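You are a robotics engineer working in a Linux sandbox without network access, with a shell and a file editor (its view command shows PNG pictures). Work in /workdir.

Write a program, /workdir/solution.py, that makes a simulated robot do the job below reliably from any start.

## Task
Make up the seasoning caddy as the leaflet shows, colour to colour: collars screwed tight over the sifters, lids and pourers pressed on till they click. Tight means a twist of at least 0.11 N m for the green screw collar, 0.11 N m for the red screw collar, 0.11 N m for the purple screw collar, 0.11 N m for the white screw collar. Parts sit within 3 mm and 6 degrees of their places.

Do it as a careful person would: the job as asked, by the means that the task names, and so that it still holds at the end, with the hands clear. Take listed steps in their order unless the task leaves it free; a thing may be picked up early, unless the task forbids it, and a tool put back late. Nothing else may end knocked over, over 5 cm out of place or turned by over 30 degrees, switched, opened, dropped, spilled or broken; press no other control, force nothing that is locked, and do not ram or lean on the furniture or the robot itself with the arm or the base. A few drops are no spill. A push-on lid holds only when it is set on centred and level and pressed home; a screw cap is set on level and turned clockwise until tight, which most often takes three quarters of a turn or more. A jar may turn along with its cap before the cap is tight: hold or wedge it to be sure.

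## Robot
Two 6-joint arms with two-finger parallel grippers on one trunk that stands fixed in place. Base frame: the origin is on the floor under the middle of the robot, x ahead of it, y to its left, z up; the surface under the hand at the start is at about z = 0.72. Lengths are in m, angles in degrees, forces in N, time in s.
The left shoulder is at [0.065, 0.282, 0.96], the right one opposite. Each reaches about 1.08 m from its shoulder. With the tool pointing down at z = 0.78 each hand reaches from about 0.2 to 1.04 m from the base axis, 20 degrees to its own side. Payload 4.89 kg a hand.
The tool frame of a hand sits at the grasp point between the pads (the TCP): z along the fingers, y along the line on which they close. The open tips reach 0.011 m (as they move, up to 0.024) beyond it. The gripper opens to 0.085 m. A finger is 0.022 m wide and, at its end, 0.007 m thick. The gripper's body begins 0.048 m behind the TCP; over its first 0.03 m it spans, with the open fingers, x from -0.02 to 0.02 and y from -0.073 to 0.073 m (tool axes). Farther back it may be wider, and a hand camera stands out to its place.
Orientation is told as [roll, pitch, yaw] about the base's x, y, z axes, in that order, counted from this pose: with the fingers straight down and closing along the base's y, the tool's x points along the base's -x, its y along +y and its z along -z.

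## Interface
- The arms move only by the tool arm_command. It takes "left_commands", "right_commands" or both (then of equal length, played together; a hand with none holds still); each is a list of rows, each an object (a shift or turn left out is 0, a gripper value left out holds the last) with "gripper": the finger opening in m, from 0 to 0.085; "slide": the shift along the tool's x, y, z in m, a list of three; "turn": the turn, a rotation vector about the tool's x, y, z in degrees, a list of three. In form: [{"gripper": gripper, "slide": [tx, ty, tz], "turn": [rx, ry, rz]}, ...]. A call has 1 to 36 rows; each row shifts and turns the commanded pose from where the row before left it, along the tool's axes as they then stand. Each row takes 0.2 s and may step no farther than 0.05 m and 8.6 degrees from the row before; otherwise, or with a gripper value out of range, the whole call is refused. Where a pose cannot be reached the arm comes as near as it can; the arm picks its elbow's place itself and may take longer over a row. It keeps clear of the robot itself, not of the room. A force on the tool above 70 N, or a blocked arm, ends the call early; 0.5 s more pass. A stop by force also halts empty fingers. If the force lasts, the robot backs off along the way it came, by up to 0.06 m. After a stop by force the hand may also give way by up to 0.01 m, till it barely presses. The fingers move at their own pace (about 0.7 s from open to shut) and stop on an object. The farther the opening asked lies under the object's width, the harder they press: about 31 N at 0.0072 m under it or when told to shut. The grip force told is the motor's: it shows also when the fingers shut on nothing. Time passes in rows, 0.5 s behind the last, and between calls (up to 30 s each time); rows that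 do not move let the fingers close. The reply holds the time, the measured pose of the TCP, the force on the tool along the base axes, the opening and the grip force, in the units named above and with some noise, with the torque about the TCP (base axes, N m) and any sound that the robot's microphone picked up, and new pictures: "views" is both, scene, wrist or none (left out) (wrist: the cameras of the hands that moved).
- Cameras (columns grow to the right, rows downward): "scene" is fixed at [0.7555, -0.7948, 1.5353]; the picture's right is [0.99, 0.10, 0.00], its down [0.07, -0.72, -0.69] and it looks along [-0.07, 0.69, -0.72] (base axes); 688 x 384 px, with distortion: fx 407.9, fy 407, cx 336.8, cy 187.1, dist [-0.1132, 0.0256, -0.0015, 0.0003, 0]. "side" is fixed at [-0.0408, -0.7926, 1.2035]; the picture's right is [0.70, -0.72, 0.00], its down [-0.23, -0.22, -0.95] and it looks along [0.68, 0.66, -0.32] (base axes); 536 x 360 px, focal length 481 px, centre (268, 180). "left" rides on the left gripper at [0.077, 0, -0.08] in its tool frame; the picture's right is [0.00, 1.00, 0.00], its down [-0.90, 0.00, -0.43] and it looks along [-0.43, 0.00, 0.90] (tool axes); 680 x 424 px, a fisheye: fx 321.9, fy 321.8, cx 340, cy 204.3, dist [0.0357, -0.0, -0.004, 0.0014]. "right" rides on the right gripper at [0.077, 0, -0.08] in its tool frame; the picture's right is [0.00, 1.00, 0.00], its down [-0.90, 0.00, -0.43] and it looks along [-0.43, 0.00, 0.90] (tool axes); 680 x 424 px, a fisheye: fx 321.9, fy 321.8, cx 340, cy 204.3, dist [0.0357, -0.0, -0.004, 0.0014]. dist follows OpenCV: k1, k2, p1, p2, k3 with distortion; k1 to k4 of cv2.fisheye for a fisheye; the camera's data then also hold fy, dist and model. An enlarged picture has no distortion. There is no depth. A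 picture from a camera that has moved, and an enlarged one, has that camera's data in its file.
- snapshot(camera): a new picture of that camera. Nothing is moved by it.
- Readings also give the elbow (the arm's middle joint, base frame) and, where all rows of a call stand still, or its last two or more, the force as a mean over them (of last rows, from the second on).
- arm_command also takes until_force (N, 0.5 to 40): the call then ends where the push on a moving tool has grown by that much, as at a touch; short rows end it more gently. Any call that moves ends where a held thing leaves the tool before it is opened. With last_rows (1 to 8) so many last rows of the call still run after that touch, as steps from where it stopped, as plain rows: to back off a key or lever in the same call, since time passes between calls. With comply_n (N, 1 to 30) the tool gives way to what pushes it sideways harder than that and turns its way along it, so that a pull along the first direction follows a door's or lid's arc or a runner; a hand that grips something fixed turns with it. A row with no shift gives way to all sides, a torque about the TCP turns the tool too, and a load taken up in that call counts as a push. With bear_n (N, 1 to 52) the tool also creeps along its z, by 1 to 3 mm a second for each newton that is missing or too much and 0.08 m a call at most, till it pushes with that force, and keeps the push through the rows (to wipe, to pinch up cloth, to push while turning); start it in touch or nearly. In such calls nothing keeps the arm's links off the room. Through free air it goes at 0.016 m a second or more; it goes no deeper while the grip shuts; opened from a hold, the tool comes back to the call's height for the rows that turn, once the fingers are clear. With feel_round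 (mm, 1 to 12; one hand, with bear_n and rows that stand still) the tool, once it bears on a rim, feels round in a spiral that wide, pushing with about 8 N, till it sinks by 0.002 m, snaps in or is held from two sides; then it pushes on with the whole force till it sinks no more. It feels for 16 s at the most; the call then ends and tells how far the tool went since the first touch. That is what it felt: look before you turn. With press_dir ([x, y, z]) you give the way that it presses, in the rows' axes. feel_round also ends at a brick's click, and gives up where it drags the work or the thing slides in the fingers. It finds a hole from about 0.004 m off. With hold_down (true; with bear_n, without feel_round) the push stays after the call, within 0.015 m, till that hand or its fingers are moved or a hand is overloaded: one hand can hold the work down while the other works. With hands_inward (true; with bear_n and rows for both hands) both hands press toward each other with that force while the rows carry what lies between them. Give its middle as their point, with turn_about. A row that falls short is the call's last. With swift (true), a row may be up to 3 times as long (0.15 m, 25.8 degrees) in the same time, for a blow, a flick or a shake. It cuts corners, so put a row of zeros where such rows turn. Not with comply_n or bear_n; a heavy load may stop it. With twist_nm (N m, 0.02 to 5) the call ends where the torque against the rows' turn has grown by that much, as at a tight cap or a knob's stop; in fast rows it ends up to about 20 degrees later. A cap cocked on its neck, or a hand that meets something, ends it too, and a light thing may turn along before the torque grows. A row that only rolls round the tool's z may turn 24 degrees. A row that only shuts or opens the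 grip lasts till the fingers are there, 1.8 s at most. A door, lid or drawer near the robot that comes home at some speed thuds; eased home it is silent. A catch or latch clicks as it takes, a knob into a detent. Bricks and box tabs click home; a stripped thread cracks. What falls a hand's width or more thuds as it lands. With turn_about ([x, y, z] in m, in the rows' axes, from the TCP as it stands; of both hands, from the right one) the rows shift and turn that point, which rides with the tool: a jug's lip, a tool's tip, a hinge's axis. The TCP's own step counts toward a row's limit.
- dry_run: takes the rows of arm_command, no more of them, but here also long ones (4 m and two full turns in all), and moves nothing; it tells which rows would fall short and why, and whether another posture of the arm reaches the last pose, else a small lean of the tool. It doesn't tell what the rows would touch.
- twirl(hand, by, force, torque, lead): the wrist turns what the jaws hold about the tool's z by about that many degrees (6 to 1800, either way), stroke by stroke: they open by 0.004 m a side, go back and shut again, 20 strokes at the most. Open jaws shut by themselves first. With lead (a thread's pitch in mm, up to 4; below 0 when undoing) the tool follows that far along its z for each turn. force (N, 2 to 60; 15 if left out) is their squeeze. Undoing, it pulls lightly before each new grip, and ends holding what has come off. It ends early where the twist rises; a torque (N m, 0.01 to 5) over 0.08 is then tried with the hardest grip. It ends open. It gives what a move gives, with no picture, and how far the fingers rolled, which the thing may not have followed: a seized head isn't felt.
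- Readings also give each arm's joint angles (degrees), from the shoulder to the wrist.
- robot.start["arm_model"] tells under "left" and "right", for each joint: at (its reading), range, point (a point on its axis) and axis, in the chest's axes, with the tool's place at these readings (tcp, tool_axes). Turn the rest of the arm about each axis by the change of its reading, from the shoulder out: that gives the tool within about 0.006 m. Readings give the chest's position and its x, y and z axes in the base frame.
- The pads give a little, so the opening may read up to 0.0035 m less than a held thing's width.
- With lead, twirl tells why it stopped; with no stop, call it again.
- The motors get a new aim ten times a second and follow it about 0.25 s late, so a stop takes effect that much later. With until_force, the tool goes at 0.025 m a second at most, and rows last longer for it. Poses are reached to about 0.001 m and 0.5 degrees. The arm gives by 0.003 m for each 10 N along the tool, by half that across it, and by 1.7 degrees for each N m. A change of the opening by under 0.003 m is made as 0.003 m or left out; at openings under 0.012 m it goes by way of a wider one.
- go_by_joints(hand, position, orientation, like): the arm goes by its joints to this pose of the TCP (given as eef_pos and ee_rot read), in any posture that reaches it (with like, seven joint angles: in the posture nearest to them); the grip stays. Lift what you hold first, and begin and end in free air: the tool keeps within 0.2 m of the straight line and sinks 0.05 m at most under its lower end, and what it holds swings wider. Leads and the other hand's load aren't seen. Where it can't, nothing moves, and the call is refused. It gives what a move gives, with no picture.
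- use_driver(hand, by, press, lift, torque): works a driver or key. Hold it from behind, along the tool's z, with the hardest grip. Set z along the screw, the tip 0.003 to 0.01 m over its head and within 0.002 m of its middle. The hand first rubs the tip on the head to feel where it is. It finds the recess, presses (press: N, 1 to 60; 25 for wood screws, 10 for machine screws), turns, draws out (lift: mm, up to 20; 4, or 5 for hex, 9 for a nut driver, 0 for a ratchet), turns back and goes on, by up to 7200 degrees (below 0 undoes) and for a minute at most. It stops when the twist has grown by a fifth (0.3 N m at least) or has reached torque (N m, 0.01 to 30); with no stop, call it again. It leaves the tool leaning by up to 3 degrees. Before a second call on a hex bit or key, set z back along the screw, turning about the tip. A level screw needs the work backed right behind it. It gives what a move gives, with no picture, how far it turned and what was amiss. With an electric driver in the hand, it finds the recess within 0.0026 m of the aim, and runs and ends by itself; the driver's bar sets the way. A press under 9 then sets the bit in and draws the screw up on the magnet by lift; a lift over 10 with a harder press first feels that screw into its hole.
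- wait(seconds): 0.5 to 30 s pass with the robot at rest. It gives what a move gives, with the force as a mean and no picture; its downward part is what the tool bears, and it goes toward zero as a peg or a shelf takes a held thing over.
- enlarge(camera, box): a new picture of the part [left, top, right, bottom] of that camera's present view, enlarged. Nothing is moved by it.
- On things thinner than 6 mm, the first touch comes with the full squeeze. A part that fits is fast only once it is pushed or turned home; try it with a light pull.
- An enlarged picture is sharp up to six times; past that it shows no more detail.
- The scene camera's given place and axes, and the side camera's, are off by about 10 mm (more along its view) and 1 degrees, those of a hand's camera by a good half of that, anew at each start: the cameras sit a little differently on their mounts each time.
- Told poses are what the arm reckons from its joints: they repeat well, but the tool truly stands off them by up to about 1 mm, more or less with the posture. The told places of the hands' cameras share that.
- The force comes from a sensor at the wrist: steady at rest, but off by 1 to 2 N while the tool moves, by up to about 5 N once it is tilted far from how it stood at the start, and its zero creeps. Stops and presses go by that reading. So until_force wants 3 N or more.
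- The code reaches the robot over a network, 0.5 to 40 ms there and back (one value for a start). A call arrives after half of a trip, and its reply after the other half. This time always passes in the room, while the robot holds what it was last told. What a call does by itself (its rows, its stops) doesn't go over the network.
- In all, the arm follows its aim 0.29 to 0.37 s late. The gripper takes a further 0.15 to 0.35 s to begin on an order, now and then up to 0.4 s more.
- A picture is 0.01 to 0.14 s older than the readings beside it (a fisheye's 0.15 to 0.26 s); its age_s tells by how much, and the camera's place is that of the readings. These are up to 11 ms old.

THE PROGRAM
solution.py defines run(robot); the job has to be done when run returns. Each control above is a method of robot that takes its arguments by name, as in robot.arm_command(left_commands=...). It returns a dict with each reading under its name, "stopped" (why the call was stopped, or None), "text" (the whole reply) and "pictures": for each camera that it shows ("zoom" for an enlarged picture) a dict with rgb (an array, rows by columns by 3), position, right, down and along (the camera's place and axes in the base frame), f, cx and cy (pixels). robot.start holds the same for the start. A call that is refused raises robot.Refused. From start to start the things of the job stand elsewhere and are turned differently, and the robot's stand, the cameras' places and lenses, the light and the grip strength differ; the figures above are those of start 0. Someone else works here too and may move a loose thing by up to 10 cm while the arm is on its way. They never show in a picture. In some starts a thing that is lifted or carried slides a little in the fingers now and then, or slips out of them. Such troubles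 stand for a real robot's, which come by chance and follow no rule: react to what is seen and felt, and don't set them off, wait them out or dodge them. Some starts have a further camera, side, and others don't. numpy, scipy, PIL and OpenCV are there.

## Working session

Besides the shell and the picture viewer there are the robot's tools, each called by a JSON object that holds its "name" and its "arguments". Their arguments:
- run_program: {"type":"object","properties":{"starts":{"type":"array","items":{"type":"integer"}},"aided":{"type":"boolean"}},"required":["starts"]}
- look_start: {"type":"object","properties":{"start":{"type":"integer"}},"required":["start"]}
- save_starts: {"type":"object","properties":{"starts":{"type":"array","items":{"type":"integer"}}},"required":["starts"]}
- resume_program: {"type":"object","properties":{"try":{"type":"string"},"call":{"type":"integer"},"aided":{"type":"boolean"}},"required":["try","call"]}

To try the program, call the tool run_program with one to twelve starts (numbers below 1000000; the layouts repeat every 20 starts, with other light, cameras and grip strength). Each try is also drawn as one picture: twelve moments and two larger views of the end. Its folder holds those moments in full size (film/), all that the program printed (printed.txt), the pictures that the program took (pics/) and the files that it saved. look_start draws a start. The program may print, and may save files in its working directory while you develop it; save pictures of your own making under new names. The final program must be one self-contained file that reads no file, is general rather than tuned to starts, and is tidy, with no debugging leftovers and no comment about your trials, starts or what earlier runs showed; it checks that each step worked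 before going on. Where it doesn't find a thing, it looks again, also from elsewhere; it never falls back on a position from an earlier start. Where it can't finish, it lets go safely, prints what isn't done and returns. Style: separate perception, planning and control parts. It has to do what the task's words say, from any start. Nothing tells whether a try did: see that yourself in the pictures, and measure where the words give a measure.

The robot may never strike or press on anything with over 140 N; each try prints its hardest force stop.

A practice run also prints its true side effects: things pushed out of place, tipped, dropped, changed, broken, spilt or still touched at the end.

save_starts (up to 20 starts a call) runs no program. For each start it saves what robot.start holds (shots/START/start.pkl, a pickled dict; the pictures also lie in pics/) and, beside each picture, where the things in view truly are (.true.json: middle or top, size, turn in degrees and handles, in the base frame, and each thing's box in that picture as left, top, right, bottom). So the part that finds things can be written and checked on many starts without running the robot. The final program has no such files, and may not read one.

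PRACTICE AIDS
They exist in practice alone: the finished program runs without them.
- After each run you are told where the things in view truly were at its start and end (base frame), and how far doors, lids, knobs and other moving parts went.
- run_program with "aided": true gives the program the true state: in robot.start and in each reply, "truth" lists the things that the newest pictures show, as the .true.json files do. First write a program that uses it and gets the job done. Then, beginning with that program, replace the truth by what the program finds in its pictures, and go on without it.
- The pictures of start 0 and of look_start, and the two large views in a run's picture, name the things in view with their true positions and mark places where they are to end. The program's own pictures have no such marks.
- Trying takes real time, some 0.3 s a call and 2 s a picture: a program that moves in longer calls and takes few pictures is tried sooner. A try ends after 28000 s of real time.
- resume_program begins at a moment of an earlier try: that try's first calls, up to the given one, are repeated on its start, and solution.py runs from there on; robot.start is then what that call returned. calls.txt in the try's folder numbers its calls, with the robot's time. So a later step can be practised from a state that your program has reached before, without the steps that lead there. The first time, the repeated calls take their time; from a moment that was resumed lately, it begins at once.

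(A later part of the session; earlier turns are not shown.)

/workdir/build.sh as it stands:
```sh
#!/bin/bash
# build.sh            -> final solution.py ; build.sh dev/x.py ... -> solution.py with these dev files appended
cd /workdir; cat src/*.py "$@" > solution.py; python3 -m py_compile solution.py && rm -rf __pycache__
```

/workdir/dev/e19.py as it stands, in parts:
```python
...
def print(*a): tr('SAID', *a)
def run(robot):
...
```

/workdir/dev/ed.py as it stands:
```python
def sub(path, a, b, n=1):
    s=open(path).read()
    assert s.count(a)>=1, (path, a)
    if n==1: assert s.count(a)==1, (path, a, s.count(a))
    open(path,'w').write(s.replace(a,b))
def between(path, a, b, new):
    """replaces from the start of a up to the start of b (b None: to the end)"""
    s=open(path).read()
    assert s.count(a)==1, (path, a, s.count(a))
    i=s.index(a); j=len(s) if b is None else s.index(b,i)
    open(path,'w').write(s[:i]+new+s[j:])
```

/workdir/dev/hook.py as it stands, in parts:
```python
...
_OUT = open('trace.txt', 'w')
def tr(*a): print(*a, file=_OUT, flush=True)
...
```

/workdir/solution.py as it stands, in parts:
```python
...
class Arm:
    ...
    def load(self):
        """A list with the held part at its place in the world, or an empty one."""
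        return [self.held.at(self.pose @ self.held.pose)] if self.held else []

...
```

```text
truly, at the end (base frame, m): oak caddy middle [0.615, -0.25, 0.739], turned -90.0 degrees; oregano jar middle [0.455, -0.375, 0.763], turned -39.0 degrees; steel sifter middle [0.47, -0.094, 0.725], turned -156.0 degrees; chilli jar middle [0.435, -0.503, 0.763], turned -72.0 degrees; steel sifter middle [0.632, -0.065, 0.725], turned 69.0 degrees; garlic jar middle [0.754, -0.568, 0.763], turned 155.0 degrees; steel sifter middle [0.694, 0.044, 0.725], turned 82.0 degrees; parmesan jar middle [0.532, -0.505, 0.763], turned -17.0 degrees; steel sifter middle [0.77, -0.066, 0.725], turned 69.0 degrees; oil cruet middle [0.685, -0.48, 0.783], turned 128.0 degrees; vinegar cruet middle [0.761, -0.388, 0.783], turned -168.0 degrees; green screw collar middle [0.552, -0.053, 0.731], turned -106.0 degrees; green shaker lid middle [0.465, 0.033, 0.725], turned -126.0 degrees; red screw collar middle [0.572, 0.017, 0.731], turned -97.0 degrees; red shaker lid middle [0.704, -0.035, 0.725], turned 77.0 degrees; purple screw collar middle [0.953, 0.024, 0.731], turned 44.0 degrees
Traceback (most recent call last):
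  File "solution.py", line 2581, in run
    cell = Cell(robot); first_survey(cell); RNG.seed(int(cell.scene.caddy.p[0] * 1e5)); bad = []
                        ~~~~~~~~~~~~^^^^^^
  File "solution.py", line 2516, in g
    tr('#', cell.worker.readings['time_s'], name, *[x.hand if isinstance(x, Arm) else (mm(x.p), round(np.degrees(x.yaw)), 'lean', round(np.degrees(np.arcsin(x.R[2, 0])))) if isinstance(x, Pose) else mm(x) if isinstance(x, np.ndarray) and x.ndim == 1 else '' if isinstance(x, np.ndarray) else x for x in a])
    ~~^^^^^^^^^^^^^^^^^^^^^^^^^^^^^^^^^^^^^^^^^^^^^^^^^^^^^^^^^^^^^^^^^^^^^^^^^^^^^^^^^^^^^^^^^^^^^^^^^^^^^^^^^^^^^^^^^^^^^^^^^^^^^^^^^^^^^^^^^^^^^^^^^^^^^^^^^^^^^^^^^^^^^^^^^^^^^^^^^^^^^^^^^^^^^^^^^^^^^^^^^^^^^^^^^^^^^^^^^^^^^^^^^^^^^^^^^^^^^^^^^^^^^^^^^^^^^^^^^^^^^^^^^^^^^^^^^^^^^^^^^^^^^^^^^^^^^^^^^^^^
  File "solution.py", line 2450, in tr
    def tr(*a): print(*a, file=_OUT, flush=True)
                ~~~~~^^^^^^^^^^^^^^^^^^^^^^^^^^^
TypeError: print() got an unexpected keyword argument 'file'

start 16: the program ran to its end; ended at 0 s after 0 calls; force stops 0; side effects: none; picture: runs/038_start16/film.png
truly, at the start (base frame, m): oak caddy middle [0.515, -0.15, 0.739], turned -90.0 degrees; oregano jar middle [0.28, -0.332, 0.763], turned -98.0 degrees; steel sifter middle [0.665, -0.174, 0.725], turned -30.0 degrees; chilli jar middle [0.432, -0.397, 0.763], turned -46.0 degrees; steel sifter middle [0.512, 0.114, 0.725], turned 105.0 degrees; garlic jar middle [0.676, -0.268, 0.763], turned -8.0 degrees; steel sifter middle [0.535, 0.21, 0.725], turned 13.0 degrees; parmesan jar middle [0.32, -0.132, 0.763], turned -87.0 degrees; steel sifter middle [0.658, 0.2, 0.725], turned -18.0 degrees; oil cruet middle [0.531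, -0.405, 0.783], turned 175.0 degrees; vinegar cruet middle [0.65, -0.423, 0.783], turned -105.0 degrees; green screw collar middle [0.347, 0.117, 0.731], turned 67.0 degrees; green shaker lid middle [0.449, 0.064, 0.725], turned 98.0 degrees; red screw collar middle [0.622, 0.123, 0.731], turned 144.0 degrees; red shaker lid middle [0.545, 0.05, 0.725], turned -97.0 degrees; purple screw collar middle [0.681, -0.035, 0.731], turned 179.0 degrees
truly, at the end (base frame, m): oak caddy middle [0.515, -0.15, 0.739], turned -90.0 degrees; oregano jar middle [0.28, -0.332, 0.763], turned -98.0 degrees; steel sifter middle [0.665, -0.174, 0.725], turned -30.0 degrees; chilli jar middle [0.432, -0.397, 0.763], turned -46.0 degrees; steel sifter middle [0.512, 0.114, 0.725], turned 105.0 degrees; garlic jar middle [0.676, -0.268, 0.763], turned -8.0 degrees; steel sifter middle [0.535, 0.21, 0.725], turned 13.0 degrees; parmesan jar middle [0.32, -0.132, 0.763], turned -87.0 degrees; steel sifter middle [0.658, 0.2, 0.725], turned -18.0 degrees; oil cruet middle [0.531, -0.405, 0.783], turned 175.0 degrees; vinegar cruet middle [0.65, -0.423, 0.783], turned -105.0 degrees; green screw collar middle [0.347, 0.117, 0.731], turned 67.0 degrees; green shaker lid middle [0.449, 0.064, 0.725], turned 98.0 degrees; red screw collar middle [0.622, 0.123, 0.731], turned 144.0 degrees; red shaker lid middle [0.545, 0.05, 0.725], turned -97.0 degrees; purple screw collar middle [0.681, -0.035, 0.731], turned 179.0 degrees
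Traceback (most recent call last):
  File "solution.py", line 2581, in run
    cell = Cell(robot); first_survey(cell); RNG.seed(int(cell.scene.caddy.p[0] * 1e5)); bad = []
                        ~~~~~~~~~~~~^^^^^^
  File "solution.py", line 2516, in g
    tr('#', cell.worker.readings['time_s'], name, *[x.hand if isinstance(x, Arm) else (mm(x.p), round(np.degrees(x.yaw)), 'lean', round(np.degrees(np.arcsin(x.R[2, 0])))) if isinstance(x, Pose) else mm(x) if isinstance(x, np.ndarray) and x.ndim == 1 else '' if isinstance(x, np.ndarray) else x for x in a])
    ~~^^^^^^^^^^^^^^^^^^^^^^^^^^^^^^^^^^^^^^^^^^^^^^^^^^^^^^^^^^^^^^^^^^^^^^^^^^^^^^^^^^^^^^^^^^^^^^^^^^^^^^^^^^^^^^^^^^^^^^^^^^^^^^^^^^^^^^^^^^^^^^^^^^^^^^^^^^^^^^^^^^^^^^^^^^^^^^^^^^^^^^^^^^^^^^^^^^^^^^^^^^^^^^^^^^^^^^^^^^^^^^^^^^^^^^^^^^^^^^^^^^^^^^^^^^^^^^^^^^^^^^^^^^^^^^^^^^^^^^^^^^^^^^^^^^^^^^^^^^^^
  File "solution.py", line 2450, in tr
    def tr(*a): print(*a, file=_OUT, flush=True)
                ~~~~~^^^^^^^^^^^^^^^^^^^^^^^^^^^
TypeError: print() got an unexpected keyword argument 'file'

start 17: the program ran to its end; ended at 0 s after 0 calls; force stops 0; side effects: none; picture: runs/038_start17/film.png
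truly, at the start (base frame, m): oak caddy middle [0.515, -0.15, 0.739], turned -90.0 degrees; oregano jar middle [0.525, -0.343, 0.763], turned -3.0 degrees; steel sifter middle [0.807, 0.131, 0.725], turned -138.0 degrees; chilli jar middle [0.374, -0.493, 0.763], turned 5.0 degrees; steel sifter middle [0.604, 0.056, 0.725], turned 96.0 degrees; garlic jar middle [0.658, -0.471, 0.763], turned 176.0 degrees; steel sifter middle [0.884, 0.144, 0.725], turned 129.0 degrees; parmesan jar middle [0.286, -0.241, 0.763], turned 167.0 degrees; steel sifter middle [0.668, 0.206, 0.725], turned -20.0 degrees; oil cruet middle [0.537, -0.474, 0.783], turned 27.0 degrees; vinegar cruet middle [0.38, -0.399, 0.783], turned 31.0 degrees; green screw collar middle [0.482, 0.11, 0.731], turned 13.0 degrees; green shaker lid middle [0.488, 0.198, 0.725], turned -72.0 degrees; red screw collar middle [0.415, 0.217, 0.731], turned 64.0 degrees; red shaker lid middle [0.666, -0.137, 0.725], turned -76.0 degrees; purple screw collar middle [0.646, -0.334, 0.731], turned 89.0 degrees
truly, at the end (base frame, m): oak caddy middle [0.515, -0.15, 0.739], turned -90.0 degrees; oregano jar middle [0.525, -0.343, 0.763], turned -3.0 degrees; steel sifter middle [0.807, 0.131, 0.725], turned -138.0 degrees; chilli jar middle [0.374, -0.493, 0.763], turned 5.0 degrees; steel sifter middle [0.604, 0.056, 0.725], turned 96.0 degrees; garlic jar middle [0.658, -0.471, 0.763], turned 176.0 degrees; steel sifter middle [0.884, 0.144, 0.725], turned 129.0 degrees; parmesan jar middle [0.286, -0.241, 0.763], turned 167.0 degrees; steel sifter middle [0.668, 0.206, 0.725], turned -20.0 degrees; oil cruet middle [0.537, -0.474, 0.783], turned 27.0 degrees; vinegar cruet middle [0.38, -0.399, 0.783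], turned 31.0 degrees; green screw collar middle [0.482, 0.11, 0.731], turned 13.0 degrees; green shaker lid middle [0.488, 0.198, 0.725], turned -72.0 degrees; red screw collar middle [0.415, 0.217, 0.731], turned 64.0 degrees; red shaker lid middle [0.666, -0.137, 0.725], turned -76.0 degrees; purple screw collar middle [0.646, -0.334, 0.731], turned 89.0 degrees
Traceback (most recent call last):
  File "solution.py", line 2581, in run
    cell = Cell(robot); first_survey(cell); RNG.seed(int(cell.scene.caddy.p[0] * 1e5)); bad = []
                        ~~~~~~~~~~~~^^^^^^
  File "solution.py", line 2516, in g
    tr('#', cell.worker.readings['time_s'], name, *[x.hand if isinstance(x, Arm) else (mm(x.p), round(np.degrees(x.yaw)), 'lean', round(np.degrees(np.arcsin(x.R[2, 0])))) if isinstance(x, Pose) else mm(x) if isinstance(x, np.ndarray) and x.ndim == 1 else '' if isinstance(x, np.ndarray) else x for x in a])
    ~~^^^^^^^^^^^^^^^^^^^^^^^^^^^^^^^^^^^^^^^^^^^^^^^^^^^^^^^^^^^^^^^^^^^^^^^^^^^^^^^^^^^^^^^^^^^^^^^^^^^^^^^^^^^^^^^^^^^^^^^^^^^^^^^^^^^^^^^^^^^^^^^^^^^^^^^^^^^^^^^^^^^^^^^^^^^^^^^^^^^^^^^^^^^^^^^^^^^^^^^^^^^^^^^^^^^^^^^^^^^^^^^^^^^^^^^^^^^^^^^^^^^^^^^^^^^^^^^^^^^^^^^^^^^^^^^^^^^^^^^^^^^^^^^^^^^^^^^^^^^^
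  File "solution.py", line 2450, in tr
    def tr(*a): print(*a, file=_OUT, flush=True)
                ~~~~~^^^^^^^^^^^^^^^^^^^^^^^^^^^
TypeError: print() got an unexpected keyword argument 'file'

start 18: the program ran to its end; ended at 0 s after 0 calls; force stops 0; side effects: none; picture: runs/038_start18/film.png
truly, at the start (base frame, m): oak caddy middle [0.565, -0.15, 0.739], turned -90.0 degrees; oregano jar middle [0.706, -0.252, 0.763], turned -131.0 degrees; steel sifter middle [0.411, 0.072, 0.725], turned 176.0 degrees; chilli jar middle [0.499, -0.467, 0.763], turned -74.0 degrees; steel sifter middle [0.651, 0.053, 0.725], turned 150.0 degrees; garlic jar middle [0.552, -0.36, 0.763], turned 124.0 degrees; steel sifter middle [0.762, 0.158, 0.725], turned 77.0 degrees; parmesan jar middle [0.386, -0.316, 0.763], turned -54.0 degrees; steel sifter middle [0.619, 0.12, 0.725], turned -133.0 degrees; oil cruet middle [0.664, -0.417, 0.783], turned -92.0 degrees; vinegar cruet middle [0.755, -0.457, 0.783], turned -102.0 degrees; green screw collar middle [0.583, 0.195, 0.731], turned -85.0 degrees; green shaker lid middle [0.482, 0.131, 0.725], turned 51.0 degrees; red screw collar middle [0.554, 0.039, 0.731], turned 65.0 degrees; red shaker lid middle [0.664, 0.213, 0.725], turned -144.0 degrees; purple screw collar middle [0.726, 0.083, 0.731], turned -7.0 degrees
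truly, at the end (base frame, m): oak caddy middle [0.565, -0.15, 0.739], turned -90.0 degrees; oregano jar middle [0.706, -0.252, 0.763], turned -131.0 degrees; steel sifter middle [0.411, 0.072, 0.725], turned 176.0 degrees; chilli jar middle [0.499, -0.467, 0.763], turned -74.0 degrees; steel sifter middle [0.651, 0.053, 0.725], turned 150.0 degrees; garlic jar middle [0.552, -0.36, 0.763], turned 124.0 degrees; steel sifter middle [0.762, 0.158, 0.725], turned 77.0 degrees; parmesan jar middle [0.386, -0.316, 0.763], turned -54.0 degrees; steel sifter middle [0.619, 0.12, 0.725], turned -133.0 degrees; oil cruet middle [0.664, -0.417, 0.783], turned -92.0 degrees; vinegar cruet middle [0.755, -0.457, 0.783], turned -102.0 degrees; green screw collar middle [0.583, 0.195, 0.731], turned -85.0 degrees; green shaker lid middle [0.482, 0.131, 0.725], turned 51.0 degrees; red screw collar middle [0.554, 0.039, 0.731], turned 65.0 degrees; red shaker lid middle [0.664, 0.213, 0.725], turned -144.0 degrees; purple screw collar middle [0.726, 0.083, 0.731], turned -7.0 degrees
Traceback (most recent call last):
  File "solution.py", line 2581, in run
    cell = Cell(robot); first_survey(cell); RNG.seed(int(cell.scene.caddy.p[0] * 1e5)); bad = []
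                        ~~~~~~~~~~~~^^^^^^
  File "solution.py", line 2516, in g
    tr('#', cell.worker.readings['time_s'], name, *[x.hand if isinstance(x, Arm) else (mm(x.p), round(np.degrees(x.yaw)), 'lean', round(np.degrees(np.arcsin(x.R[2, 0])))) if isinstance(x, Pose) else mm(x) if isinstance(x, np.ndarray) and x.ndim == 1 else '' if isinstance(x, np.ndarray) else x for x in a])
    ~~^^^^^^^^^^^^^^^^^^^^^^^^^^^^^^^^^^^^^^^^^^^^^^^^^^^^^^^^^^^^^^^^^^^^^^^^^^^^^^^^^^^^^^^^^^^^^^^^^^^^^^^^^^^^^^^^^^^^^^^^^^^^^^^^^^^^^^^^^^^^^^^^^^^^^^^^^^^^^^^^^^^^^^^^^^^^^^^^^^^^^^^^^^^^^^^^^^^^^^^^^^^^^^^^^^^^^^^^^^^^^^^^^^^^^^^^^^^^^^^^^^^^^^^^^^^^^^^^^^^^^^^^^^^^^^^^^^^^^^^^^^^^^^^^^^^^^^^^^^^^
  File "solution.py", line 2450, in tr
    def tr(*a): print(*a, file=_OUT, flush=True)
                ~~~~~^^^^^^^^^^^^^^^^^^^^^^^^^^^
TypeError: print() got an unexpected keyword argument 'file'

start 19: the program ran to its end; ended at 0 s after 0 calls; force stops 0; side effects: none; picture: runs/038_start19/film.png
truly, at the start (base frame, m): oak caddy middle [0.565, -0.15, 0.739], turned -90.0 degrees; oregano jar middle [0.501, -0.329, 0.763], turned -114.0 degrees; steel sifter middle [0.425, -0.102, 0.725], turned 64.0 degrees; chilli jar middle [0.58, -0.386, 0.763], turned 83.0 degrees; steel sifter middle [0.568, 0.045, 0.725], turned -29.0 degrees; garlic jar middle [0.7, -0.387, 0.763], turned 90.0 degrees; steel sifter middle [0.405, -0.031, 0.725], turned -45.0 degrees; parmesan jar middle [0.386, -0.382, 0.763], turned -39.0 degrees; steel sifter middle [0.561, 0.117, 0.725], turned -155.0 degrees; oil cruet middle [0.372, -0.298, 0.783], turned -177.0 degrees; vinegar cruet middle [0.808, -0.439, 0.783], turned -95.0 degrees; green screw collar middle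 [0.87, 0.151, 0.731], turned 84.0 degrees; green shaker lid middle [0.72, -0.089, 0.725], turned -124.0 degrees; red screw collar middle [0.483, 0.202, 0.731], turned 78.0 degrees; red shaker lid middle [0.501, 0.044, 0.725], turned -3.0 degrees; purple screw collar middle [0.721, 0.169, 0.731], turned -22.0 degrees
truly, at the end (base frame, m): oak caddy middle [0.565, -0.15, 0.739], turned -90.0 degrees; oregano jar middle [0.501, -0.329, 0.763], turned -114.0 degrees; steel sifter middle [0.425, -0.102, 0.725], turned 64.0 degrees; chilli jar middle [0.58, -0.386, 0.763], turned 83.0 degrees; steel sifter middle [0.568, 0.045, 0.725], turned -29.0 degrees; garlic jar middle [0.7, -0.387, 0.763], turned 90.0 degrees; steel sifter middle [0.405, -0.031, 0.725], turned -45.0 degrees; parmesan jar middle [0.386, -0.382, 0.763], turned -39.0 degrees; steel sifter middle [0.561, 0.117, 0.725], turned -155.0 degrees; oil cruet middle [0.372, -0.298, 0.783], turned -177.0 degrees; vinegar cruet middle [0.808, -0.439, 0.783], turned -95.0 degrees; green screw collar middle [0.87, 0.151, 0.731], turned 84.0 degrees; green shaker lid middle [0.72, -0.089, 0.725], turned -124.0 degrees; red screw collar middle [0.483, 0.202, 0.731], turned 78.0 degrees; red shaker lid middle [0.501, 0.044, 0.725], turned -3.0 degrees; purple screw collar middle [0.721, 0.169, 0.731], turned -22.0 degrees
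Traceback (most recent call last):
  File "solution.py", line 2581, in run
    cell = Cell(robot); first_survey(cell); RNG.seed(int(cell.scene.caddy.p[0] * 1e5)); bad = []
                        ~~~~~~~~~~~~^^^^^^
  File "solution.py", line 2516, in g
    tr('#', cell.worker.readings['time_s'], name, *[x.hand if isinstance(x, Arm) else (mm(x.p), round(np.degrees(x.yaw)), 'lean', round(np.degrees(np.arcsin(x.R[2, 0])))) if isinstance(x, Pose) else mm(x) if isinstance(x, np.ndarray) and x.ndim == 1 else '' if isinstance(x, np.ndarray) else x for x in a])
    ~~^^^^^^^^^^^^^^^^^^^^^^^^^^^^^^^^^^^^^^^^^^^^^^^^^^^^^^^^^^^^^^^^^^^^^^^^^^^^^^^^^^^^^^^^^^^^^^^^^^^^^^^^^^^^^^^^^^^^^^^^^^^^^^^^^^^^^^^^^^^^^^^^^^^^^^^^^^^^^^^^^^^^^^^^^^^^^^^^^^^^^^^^^^^^^^^^^^^^^^^^^^^^^^^^^^^^^^^^^^^^^^^^^^^^^^^^^^^^^^^^^^^^^^^^^^^^^^^^^^^^^^^^^^^^^^^^^^^^^^^^^^^^^^^^^^^^^^^^^^^^
  File "solution.py", line 2450, in tr
    def tr(*a): print(*a, file=_OUT, flush=True)
                ~~~~~^^^^^^^^^^^^^^^^^^^^^^^^^^^
TypeError: print() got an unexpected keyword argument 'file'

start 6: the program ran to its end; ended at 0 s after 0 calls; force stops 0; side effects: none; picture: runs/038_start6/film.png
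truly, at the start (base frame, m): oak caddy middle [0.612, -0.044, 0.739], turned -89.0 degrees; oregano jar middle [0.43, -0.236, 0.763], turned -88.0 degrees; steel sifter middle [0.682, 0.212, 0.725], turned -87.0 degrees; chilli jar middle [0.756, -0.172, 0.763], turned 98.0 degrees; steel sifter middle [0.934, 0.295, 0.725], turned -36.0 degrees; garlic jar middle [0.635, -0.269, 0.763], turned -25.0 degrees; steel sifter middle [0.616, 0.219, 0.725], turned 100.0 degrees; parmesan jar middle [0.441, -0.106, 0.763], turned -5.0 degrees; steel sifter middle [0.712, 0.273, 0.725], turned -70.0 degrees; oil cruet middle [0.506, -0.364, 0.783], turned -57.0 degrees; vinegar cruet middle [0.763, -0.365, 0.783], turned 173.0 degrees; green screw collar middle [0.383, 0.16, 0.731], turned 72.0 degrees; green shaker lid middle [0.494, 0.167, 0.725], turned 84.0 degrees; red screw collar middle [0.615, 0.138, 0.731], turned 103.0 degrees; red shaker lid middle [0.53, 0.264, 0.725], turned 145.0 degrees; purple screw collar middle [0.758, -0.051, 0.731], turned 33.0 degrees
truly, at the end (base frame, m): oak caddy middle [0.612, -0.044, 0.739], turned -89.0 degrees; oregano jar middle [0.43, -0.236, 0.763], turned -88.0 degrees; steel sifter middle [0.682, 0.212, 0.725], turned -87.0 degrees; chilli jar middle [0.756, -0.172, 0.763], turned 98.0 degrees; steel sifter middle [0.934, 0.295, 0.725], turned -36.0 degrees; garlic jar middle [0.635, -0.269, 0.763], turned -25.0 degrees; steel sifter middle [0.616, 0.219, 0.725], turned 100.0 degrees; parmesan jar middle [0.441, -0.106, 0.763], turned -5.0 degrees; steel sifter middle [0.712, 0.273, 0.725], turned -70.0 degrees; oil cruet middle [0.506, -0.364, 0.783], turned -57.0 degrees; vinegar cruet middle [0.763, -0.365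, 0.783], turned 173.0 degrees; green screw collar middle [0.383, 0.16, 0.731], turned 72.0 degrees; green shaker lid middle [0.494, 0.167, 0.725], turned 84.0 degrees; red screw collar middle [0.615, 0.138, 0.731], turned 103.0 degrees; red shaker lid middle [0.53, 0.264, 0.725], turned 145.0 degrees; purple screw collar middle [0.758, -0.051, 0.731], turned 33.0 degrees
Traceback (most recent call last):
  File "solution.py", line 2581, in run
    cell = Cell(robot); first_survey(cell); RNG.seed(int(cell.scene.caddy.p[0] * 1e5)); bad = []
                        ~~~~~~~~~~~~^^^^^^
  File "solution.py", line 2516, in g
    tr('#', cell.worker.readings['time_s'], name, *[x.hand if isinstance(x, Arm) else (mm(x.p), round(np.degrees(x.yaw)), 'lean', round(np.degrees(np.arcsin(x.R[2, 0])))) if isinstance(x, Pose) else mm(x) if isinstance(x, np.ndarray) and x.ndim == 1 else '' if isinstance(x, np.ndarray) else x for x in a])
    ~~^^^^^^^^^^^^^^^^^^^^^^^^^^^^^^^^^^^^^^^^^^^^^^^^^^^^^^^^^^^^^^^^^^^^^^^^^^^^^^^^^^^^^^^^^^^^^^^^^^^^^^^^^^^^^^^^^^^^^^^^^^^^^^^^^^^^^^^^^^^^^^^^^^^^^^^^^^^^^^^^^^^^^^^^^^^^^^^^^^^^^^^^^^^^^^^^^^^^^^^^^^^^^^^^^^^^^^^^^^^^^^^^^^^^^^^^^^^^^^^^^^^^^^^^^^^^^^^^^^^^^^^^^^^^^^^^^^^^^^^^^^^^^^^^^^^^^^^^^^^^
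  File "solution.py", line 2450, in tr
    def tr(*a): print(*a, file=_OUT, flush=True)
                ~~~~~^^^^^^^^^^^^^^^^^^^^^^^^^^^
TypeError: print() got an unexpected keyword argument 'file'

start 7: the program ran to its end; ended at 0 s after 0 calls; force stops 0; side effects: none; picture: runs/038_start7/film.png
truly, at the start (base frame, m): oak caddy middle [0.442, -0.205, 0.739], turned -21.0 degrees; oregano jar middle [0.657, -0.33, 0.763], turned 86.0 degrees; steel sifter middle [0.794, 0.093, 0.725], turned -178.0 degrees; chilli jar middle [0.454, -0.54, 0.763], turned 13.0 degrees; steel sifter middle [0.849, 0.117, 0.725], turned -178.0 degrees; garlic jar middle [0.395, -0.418, 0.763], turned 146.0 degrees; steel sifter middle [0.564, 0.047, 0.725], turned 52.0 degrees; parmesan jar middle [0.523, -0.45, 0.763], turned -102.0 degrees; steel sifter middle [0.656, 0.083, 0.725], turned -99.0 degrees; oil cruet middle [0.754, -0.505, 0.783], turned -22.0 degrees; vinegar cruet middle [0.711, -0.41, 0.783], turned -102.0 degrees; green screw collar middle [0.681, -0.085, 0.731], turned 161.0 degrees; green shaker lid middle [0.462, -0.009, 0.725], turned -18.0 degrees; red screw collar middle [0.506, 0.118, 0.731], turned -79.0 degrees; red shaker lid middle [0.397, 0.067, 0.725], turned 15.0 degrees; purple screw collar middle [0.378, -0.031, 0.731], turned 96.0 degrees
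truly, at the end (base frame, m): oak caddy middle [0.442, -0.205, 0.739], turned -21.0 degrees; oregano jar middle [0.657, -0.33, 0.763], turned 86.0 degrees; steel sifter middle [0.794, 0.093, 0.725], turned -178.0 degrees; chilli jar middle [0.454, -0.54, 0.763], turned 13.0 degrees; steel sifter middle [0.849, 0.117, 0.725], turned -178.0 degrees; garlic jar middle [0.395, -0.418, 0.763], turned 146.0 degrees; steel sifter middle [0.564, 0.047, 0.725], turned 52.0 degrees; parmesan jar middle [0.523, -0.45, 0.763], turned -102.0 degrees; steel sifter middle [0.656, 0.083, 0.725], turned -99.0 degrees; oil cruet middle [0.754, -0.505, 0.783], turned -22.0 degrees; vinegar cruet middle [0.711, -0.41, 0.783], turned -102.0 degrees; green screw collar middle [0.681, -0.085, 0.731], turned 161.0 degrees; green shaker lid middle [0.462, -0.009, 0.725], turned -18.0 degrees; red screw collar middle [0.506, 0.118, 0.731], turned -79.0 degrees; red shaker lid middle [0.397, 0.067, 0.725], turned 15.0 degrees; purple screw collar middle [0.378, -0.031, 0.731], turned 96.0 degrees
Traceback (most recent call last):
  File "solution.py", line 2581, in run
    cell = Cell(robot); first_survey(cell); RNG.seed(int(cell.scene.caddy.p[0] * 1e5)); bad = []
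                        ~~~~~~~~~~~~^^^^^^
  File "solution.py", line 2516, in g
    tr('#', cell.worker.readings['time_s'], name, *[x.hand if isinstance(x, Arm) else (mm(x.p), round(np.degrees(x.yaw)), 'lean', round(np.degrees(np.arcsin(x.R[2, 0])))) if isinstance(x, Pose) else mm(x) if isinstance(x, np.ndarray) and x.ndim == 1 else '' if isinstance(x, np.ndarray) else x for x in a])
    ~~^^^^^^^^^^^^^^^^^^^^^^^^^^^^^^^^^^^^^^^^^^^^^^^^^^^^^^^^^^^^^^^^^^^^^^^^^^^^^^^^^^^^^^^^^^^^^^^^^^^^^^^^^^^^^^^^^^^^^^^^^^^^^^^^^^^^^^^^^^^^^^^^^^^^^^^^^^^^^^^^^^^^^^^^^^^^^^^^^^^^^^^^^^^^^^^^^^^^^^^^^^^^^^^^^^^^^^^^^^^^^^^^^^^^^^^^^^^^^^^^^^^^^^^^^^^^^^^^^^^^^^^^^^^^^^^^^^^^^^^^^^^^^^^^^^^^^^^^^^^^
  File "solution.py", line 2450, in tr
    def tr(*a): print(*a, file=_OUT, flush=True)
                ~~~~~^^^^^^^^^^^^^^^^^^^^^^^^^^^
TypeError: print() got an unexpected keyword argument 'file'

start 11: the program ran to its end; ended at 0 s after 0 calls; force stops 0; side effects: none; picture: runs/038_start11/film.png
truly, at the start (base frame, m): oak caddy middle [0.518, -0.105, 0.739], turned -92.0 degrees; oregano jar middle [0.53, -0.29, 0.763], turned -87.0 degrees; steel sifter middle [0.287, 0.051, 0.725], turned -108.0 degrees; chilli jar middle [0.491, -0.384, 0.763], turned -55.0 degrees; steel sifter middle [0.354, -0.057, 0.725], turned -140.0 degrees; garlic jar middle [0.288, -0.277, 0.763], turned 130.0 degrees; steel sifter middle [0.344, 0.255, 0.725], turned -81.0 degrees; parmesan jar middle [0.376, -0.365, 0.763], turned 152.0 degrees; steel sifter middle [0.744, 0.172, 0.725], turned -54.0 degrees; oil cruet middle [0.598, -0.393, 0.783], turned 143.0 degrees; vinegar cruet middle [0.662, -0.264, 0.783], turned -49.0 degrees; green screw collar middle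 [0.631, 0.196, 0.731], turned 65.0 degrees; green shaker lid middle [0.529, 0.147, 0.725], turned -113.0 degrees; red screw collar middle [0.425, 0.221, 0.731], turned -51.0 degrees; red shaker lid middle [0.666, -0.126, 0.725], turned -119.0 degrees; purple screw collar middle [0.532, 0.247, 0.731], turned -80.0 degrees
truly, at the end (base frame, m): oak caddy middle [0.518, -0.105, 0.739], turned -92.0 degrees; oregano jar middle [0.53, -0.29, 0.763], turned -87.0 degrees; steel sifter middle [0.287, 0.051, 0.725], turned -108.0 degrees; chilli jar middle [0.491, -0.384, 0.763], turned -55.0 degrees; steel sifter middle [0.354, -0.057, 0.725], turned -140.0 degrees; garlic jar middle [0.288, -0.277, 0.763], turned 130.0 degrees; steel sifter middle [0.344, 0.255, 0.725], turned -81.0 degrees; parmesan jar middle [0.376, -0.365, 0.763], turned 152.0 degrees; steel sifter middle [0.744, 0.172, 0.725], turned -54.0 degrees; oil cruet middle [0.598, -0.393, 0.783], turned 143.0 degrees; vinegar cruet middle [0.662, -0.264, 0.783], turned -49.0 degrees; green screw collar middle [0.631, 0.196, 0.731], turned 65.0 degrees; green shaker lid middle [0.529, 0.147, 0.725], turned -113.0 degrees; red screw collar middle [0.425, 0.221, 0.731], turned -51.0 degrees; red shaker lid middle [0.666, -0.126, 0.725], turned -119.0 degrees; purple screw collar middle [0.532, 0.247, 0.731], turned -80.0 degrees
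Traceback (most recent call last):
  File "solution.py", line 2581, in run
    cell = Cell(robot); first_survey(cell); RNG.seed(int(cell.scene.caddy.p[0] * 1e5)); bad = []
                        ~~~~~~~~~~~~^^^^^^
  File "solution.py", line 2516, in g
    tr('#', cell.worker.readings['time_s'], name, *[x.hand if isinstance(x, Arm) else (mm(x.p), round(np.degrees(x.yaw)), 'lean', round(np.degrees(np.arcsin(x.R[2, 0])))) if isinstance(x, Pose) else mm(x) if isinstance(x, np.ndarray) and x.ndim == 1 else '' if isinstance(x, np.ndarray) else x for x in a])
    ~~^^^^^^^^^^^^^^^^^^^^^^^^^^^^^^^^^^^^^^^^^^^^^^^^^^^^^^^^^^^^^^^^^^^^^^^^^^^^^^^^^^^^^^^^^^^^^^^^^^^^^^^^^^^^^^^^^^^^^^^^^^^^^^^^^^^^^^^^^^^^^^^^^^^^^^^^^^^^^^^^^^^^^^^^^^^^^^^^^^^^^^^^^^^^^^^^^^^^^^^^^^^^^^^^^^^^^^^^^^^^^^^^^^^^^^^^^^^^^^^^^^^^^^^^^^^^^^^^^^^^^^^^^^^^^^^^^^^^^^^^^^^^^^^^^^^^^^^^^^^^
  File "solution.py", line 2450, in tr
    def tr(*a): print(*a, file=_OUT, flush=True)
                ~~~~~^^^^^^^^^^^^^^^^^^^^^^^^^^^
TypeError: print() got an unexpected keyword argument 'file'

start 4: the program ran to its end; ended at 0 s after 0 calls; force stops 0; side effects: none; picture: runs/038_start4/film.png
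truly, at the start (base frame, m): oak caddy middle [0.516, -0.091, 0.739], turned -88.0 degrees; oregano jar middle [0.367, -0.385, 0.763], turned 124.0 degrees; steel sifter middle [0.244, 0.109, 0.725], turned 8.0 degrees; chilli jar middle [0.749, -0.368, 0.763], turned 72.0 degrees; steel sifter middle [0.566, 0.1, 0.725], turned 82.0 degrees; garlic jar middle [0.301, -0.279, 0.763], turned 86.0 degrees; steel sifter middle [0.352, 0.046, 0.725], turned 124.0 degrees; parmesan jar middle [0.504, -0.362, 0.763], turned -58.0 degrees; steel sifter middle [0.447, 0.1, 0.725], turned -10.0 degrees; oil cruet middle [0.601, -0.391, 0.783], turned -107.0 degrees; vinegar cruet middle [0.321, -0.158, 0.783], turned -138.0 degrees; green screw collar middle [0.349, 0.165, 0.731], turned -159.0 degrees; green shaker lid middle [0.636, 0.158, 0.725], turned 0.0 degrees; red screw collar middle [0.444, 0.195, 0.731], turned 82.0 degrees; red shaker lid middle [0.605, 0.233, 0.725], turned -44.0 degrees; purple screw collar middle [0.835, 0.186, 0.731], turned 48.0 degrees
truly, at the end (base frame, m): oak caddy middle [0.516, -0.091, 0.739], turned -88.0 degrees; oregano jar middle [0.367, -0.385, 0.763], turned 124.0 degrees; steel sifter middle [0.244, 0.109, 0.725], turned 8.0 degrees; chilli jar middle [0.749, -0.368, 0.763], turned 72.0 degrees; steel sifter middle [0.566, 0.1, 0.725], turned 82.0 degrees; garlic jar middle [0.301, -0.279, 0.763], turned 86.0 degrees; steel sifter middle [0.352, 0.046, 0.725], turned 124.0 degrees; parmesan jar middle [0.504, -0.362, 0.763], turned -58.0 degrees; steel sifter middle [0.447, 0.1, 0.725], turned -10.0 degrees; oil cruet middle [0.601, -0.391, 0.783], turned -107.0 degrees; vinegar cruet middle [0.321, -0.158, 0.783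], turned -138.0 degrees; green screw collar middle [0.349, 0.165, 0.731], turned -159.0 degrees; green shaker lid middle [0.636, 0.158, 0.725], turned 0.0 degrees; red screw collar middle [0.444, 0.195, 0.731], turned 82.0 degrees; red shaker lid middle [0.605, 0.233, 0.725], turned -44.0 degrees; purple screw collar middle [0.835, 0.186, 0.731], turned 48.0 degrees
Traceback (most recent call last):
  File "solution.py", line 2581, in run
    cell = Cell(robot); first_survey(cell); RNG.seed(int(cell.scene.caddy.p[0] * 1e5)); bad = []
                        ~~~~~~~~~~~~^^^^^^
  File "solution.py", line 2516, in g
    tr('#', cell.worker.readings['time_s'], name, *[x.hand if isinstance(x, Arm) else (mm(x.p), round(np.degrees(x.yaw)), 'lean', round(np.degrees(np.arcsin(x.R[2, 0])))) if isinstance(x, Pose) else mm(x) if isinstance(x, np.ndarray) and x.ndim == 1 else '' if isinstance(x, np.ndarray) else x for x in a])
    ~~^^^^^^^^^^^^^^^^^^^^^^^^^^^^^^^^^^^^^^^^^^^^^^^^^^^^^^^^^^^^^^^^^^^^^^^^^^^^^^^^^^^^^^^^^^^^^^^^^^^^^^^^^^^^^^^^^^^^^^^^^^^^^^^^^^^^^^^^^^^^^^^^^^^^^^^^^^^^^^^^^^^^^^^^^^^^^^^^^^^^^^^^^^^^^^^^^^^^^^^^^^^^^^^^^^^^^^^^^^^^^^^^^^^^^^^^^^^^^^^^^^^^^^^^^^^^^^^^^^^^^^^^^^^^^^^^^^^^^^^^^^^^^^^^^^^^^^^^^^^^
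  File "solution.py", line 2450, in tr
    def tr(*a): print(*a, file=_OUT, flush=True)
                ~~~~~^^^^^^^^^^^^^^^^^^^^^^^^^^^
TypeError: print() got an unexpected keyword argument 'file'
```

```bash
cd /workdir; export PYTHONPATH=$PYTHONPATH:dev; python3 - <<'E'
from ed import *
sub('dev/hook.py',"def tr(*a): print(*a, file=_OUT, flush=True)","def tr(*a): _OUT.write(' '.join(map(str, a)) + '\\n'); _OUT.flush()")
E
./build.sh dev/hook.py dev/e19.py; mkdir -p /tmp/chk && cd /tmp/chk && python3 - <<'E'
import pickle,glob,sys
sys.path.insert(0,'/workdir'); sys.dont_write_bytecode=True
import solution as S
class R:
    start=pickle.load(open(sorted(glob.glob('/workdir/shots/*/start.pkl'))[0],'rb'))
    class Refused(Exception): pass
    def arm_command(self,**k): raise SystemExit('reached the robot')
S.run(R())
E
cat /tmp/chk/trace.txt
```

```text
# 0.0 first_surveyreached the robot
```

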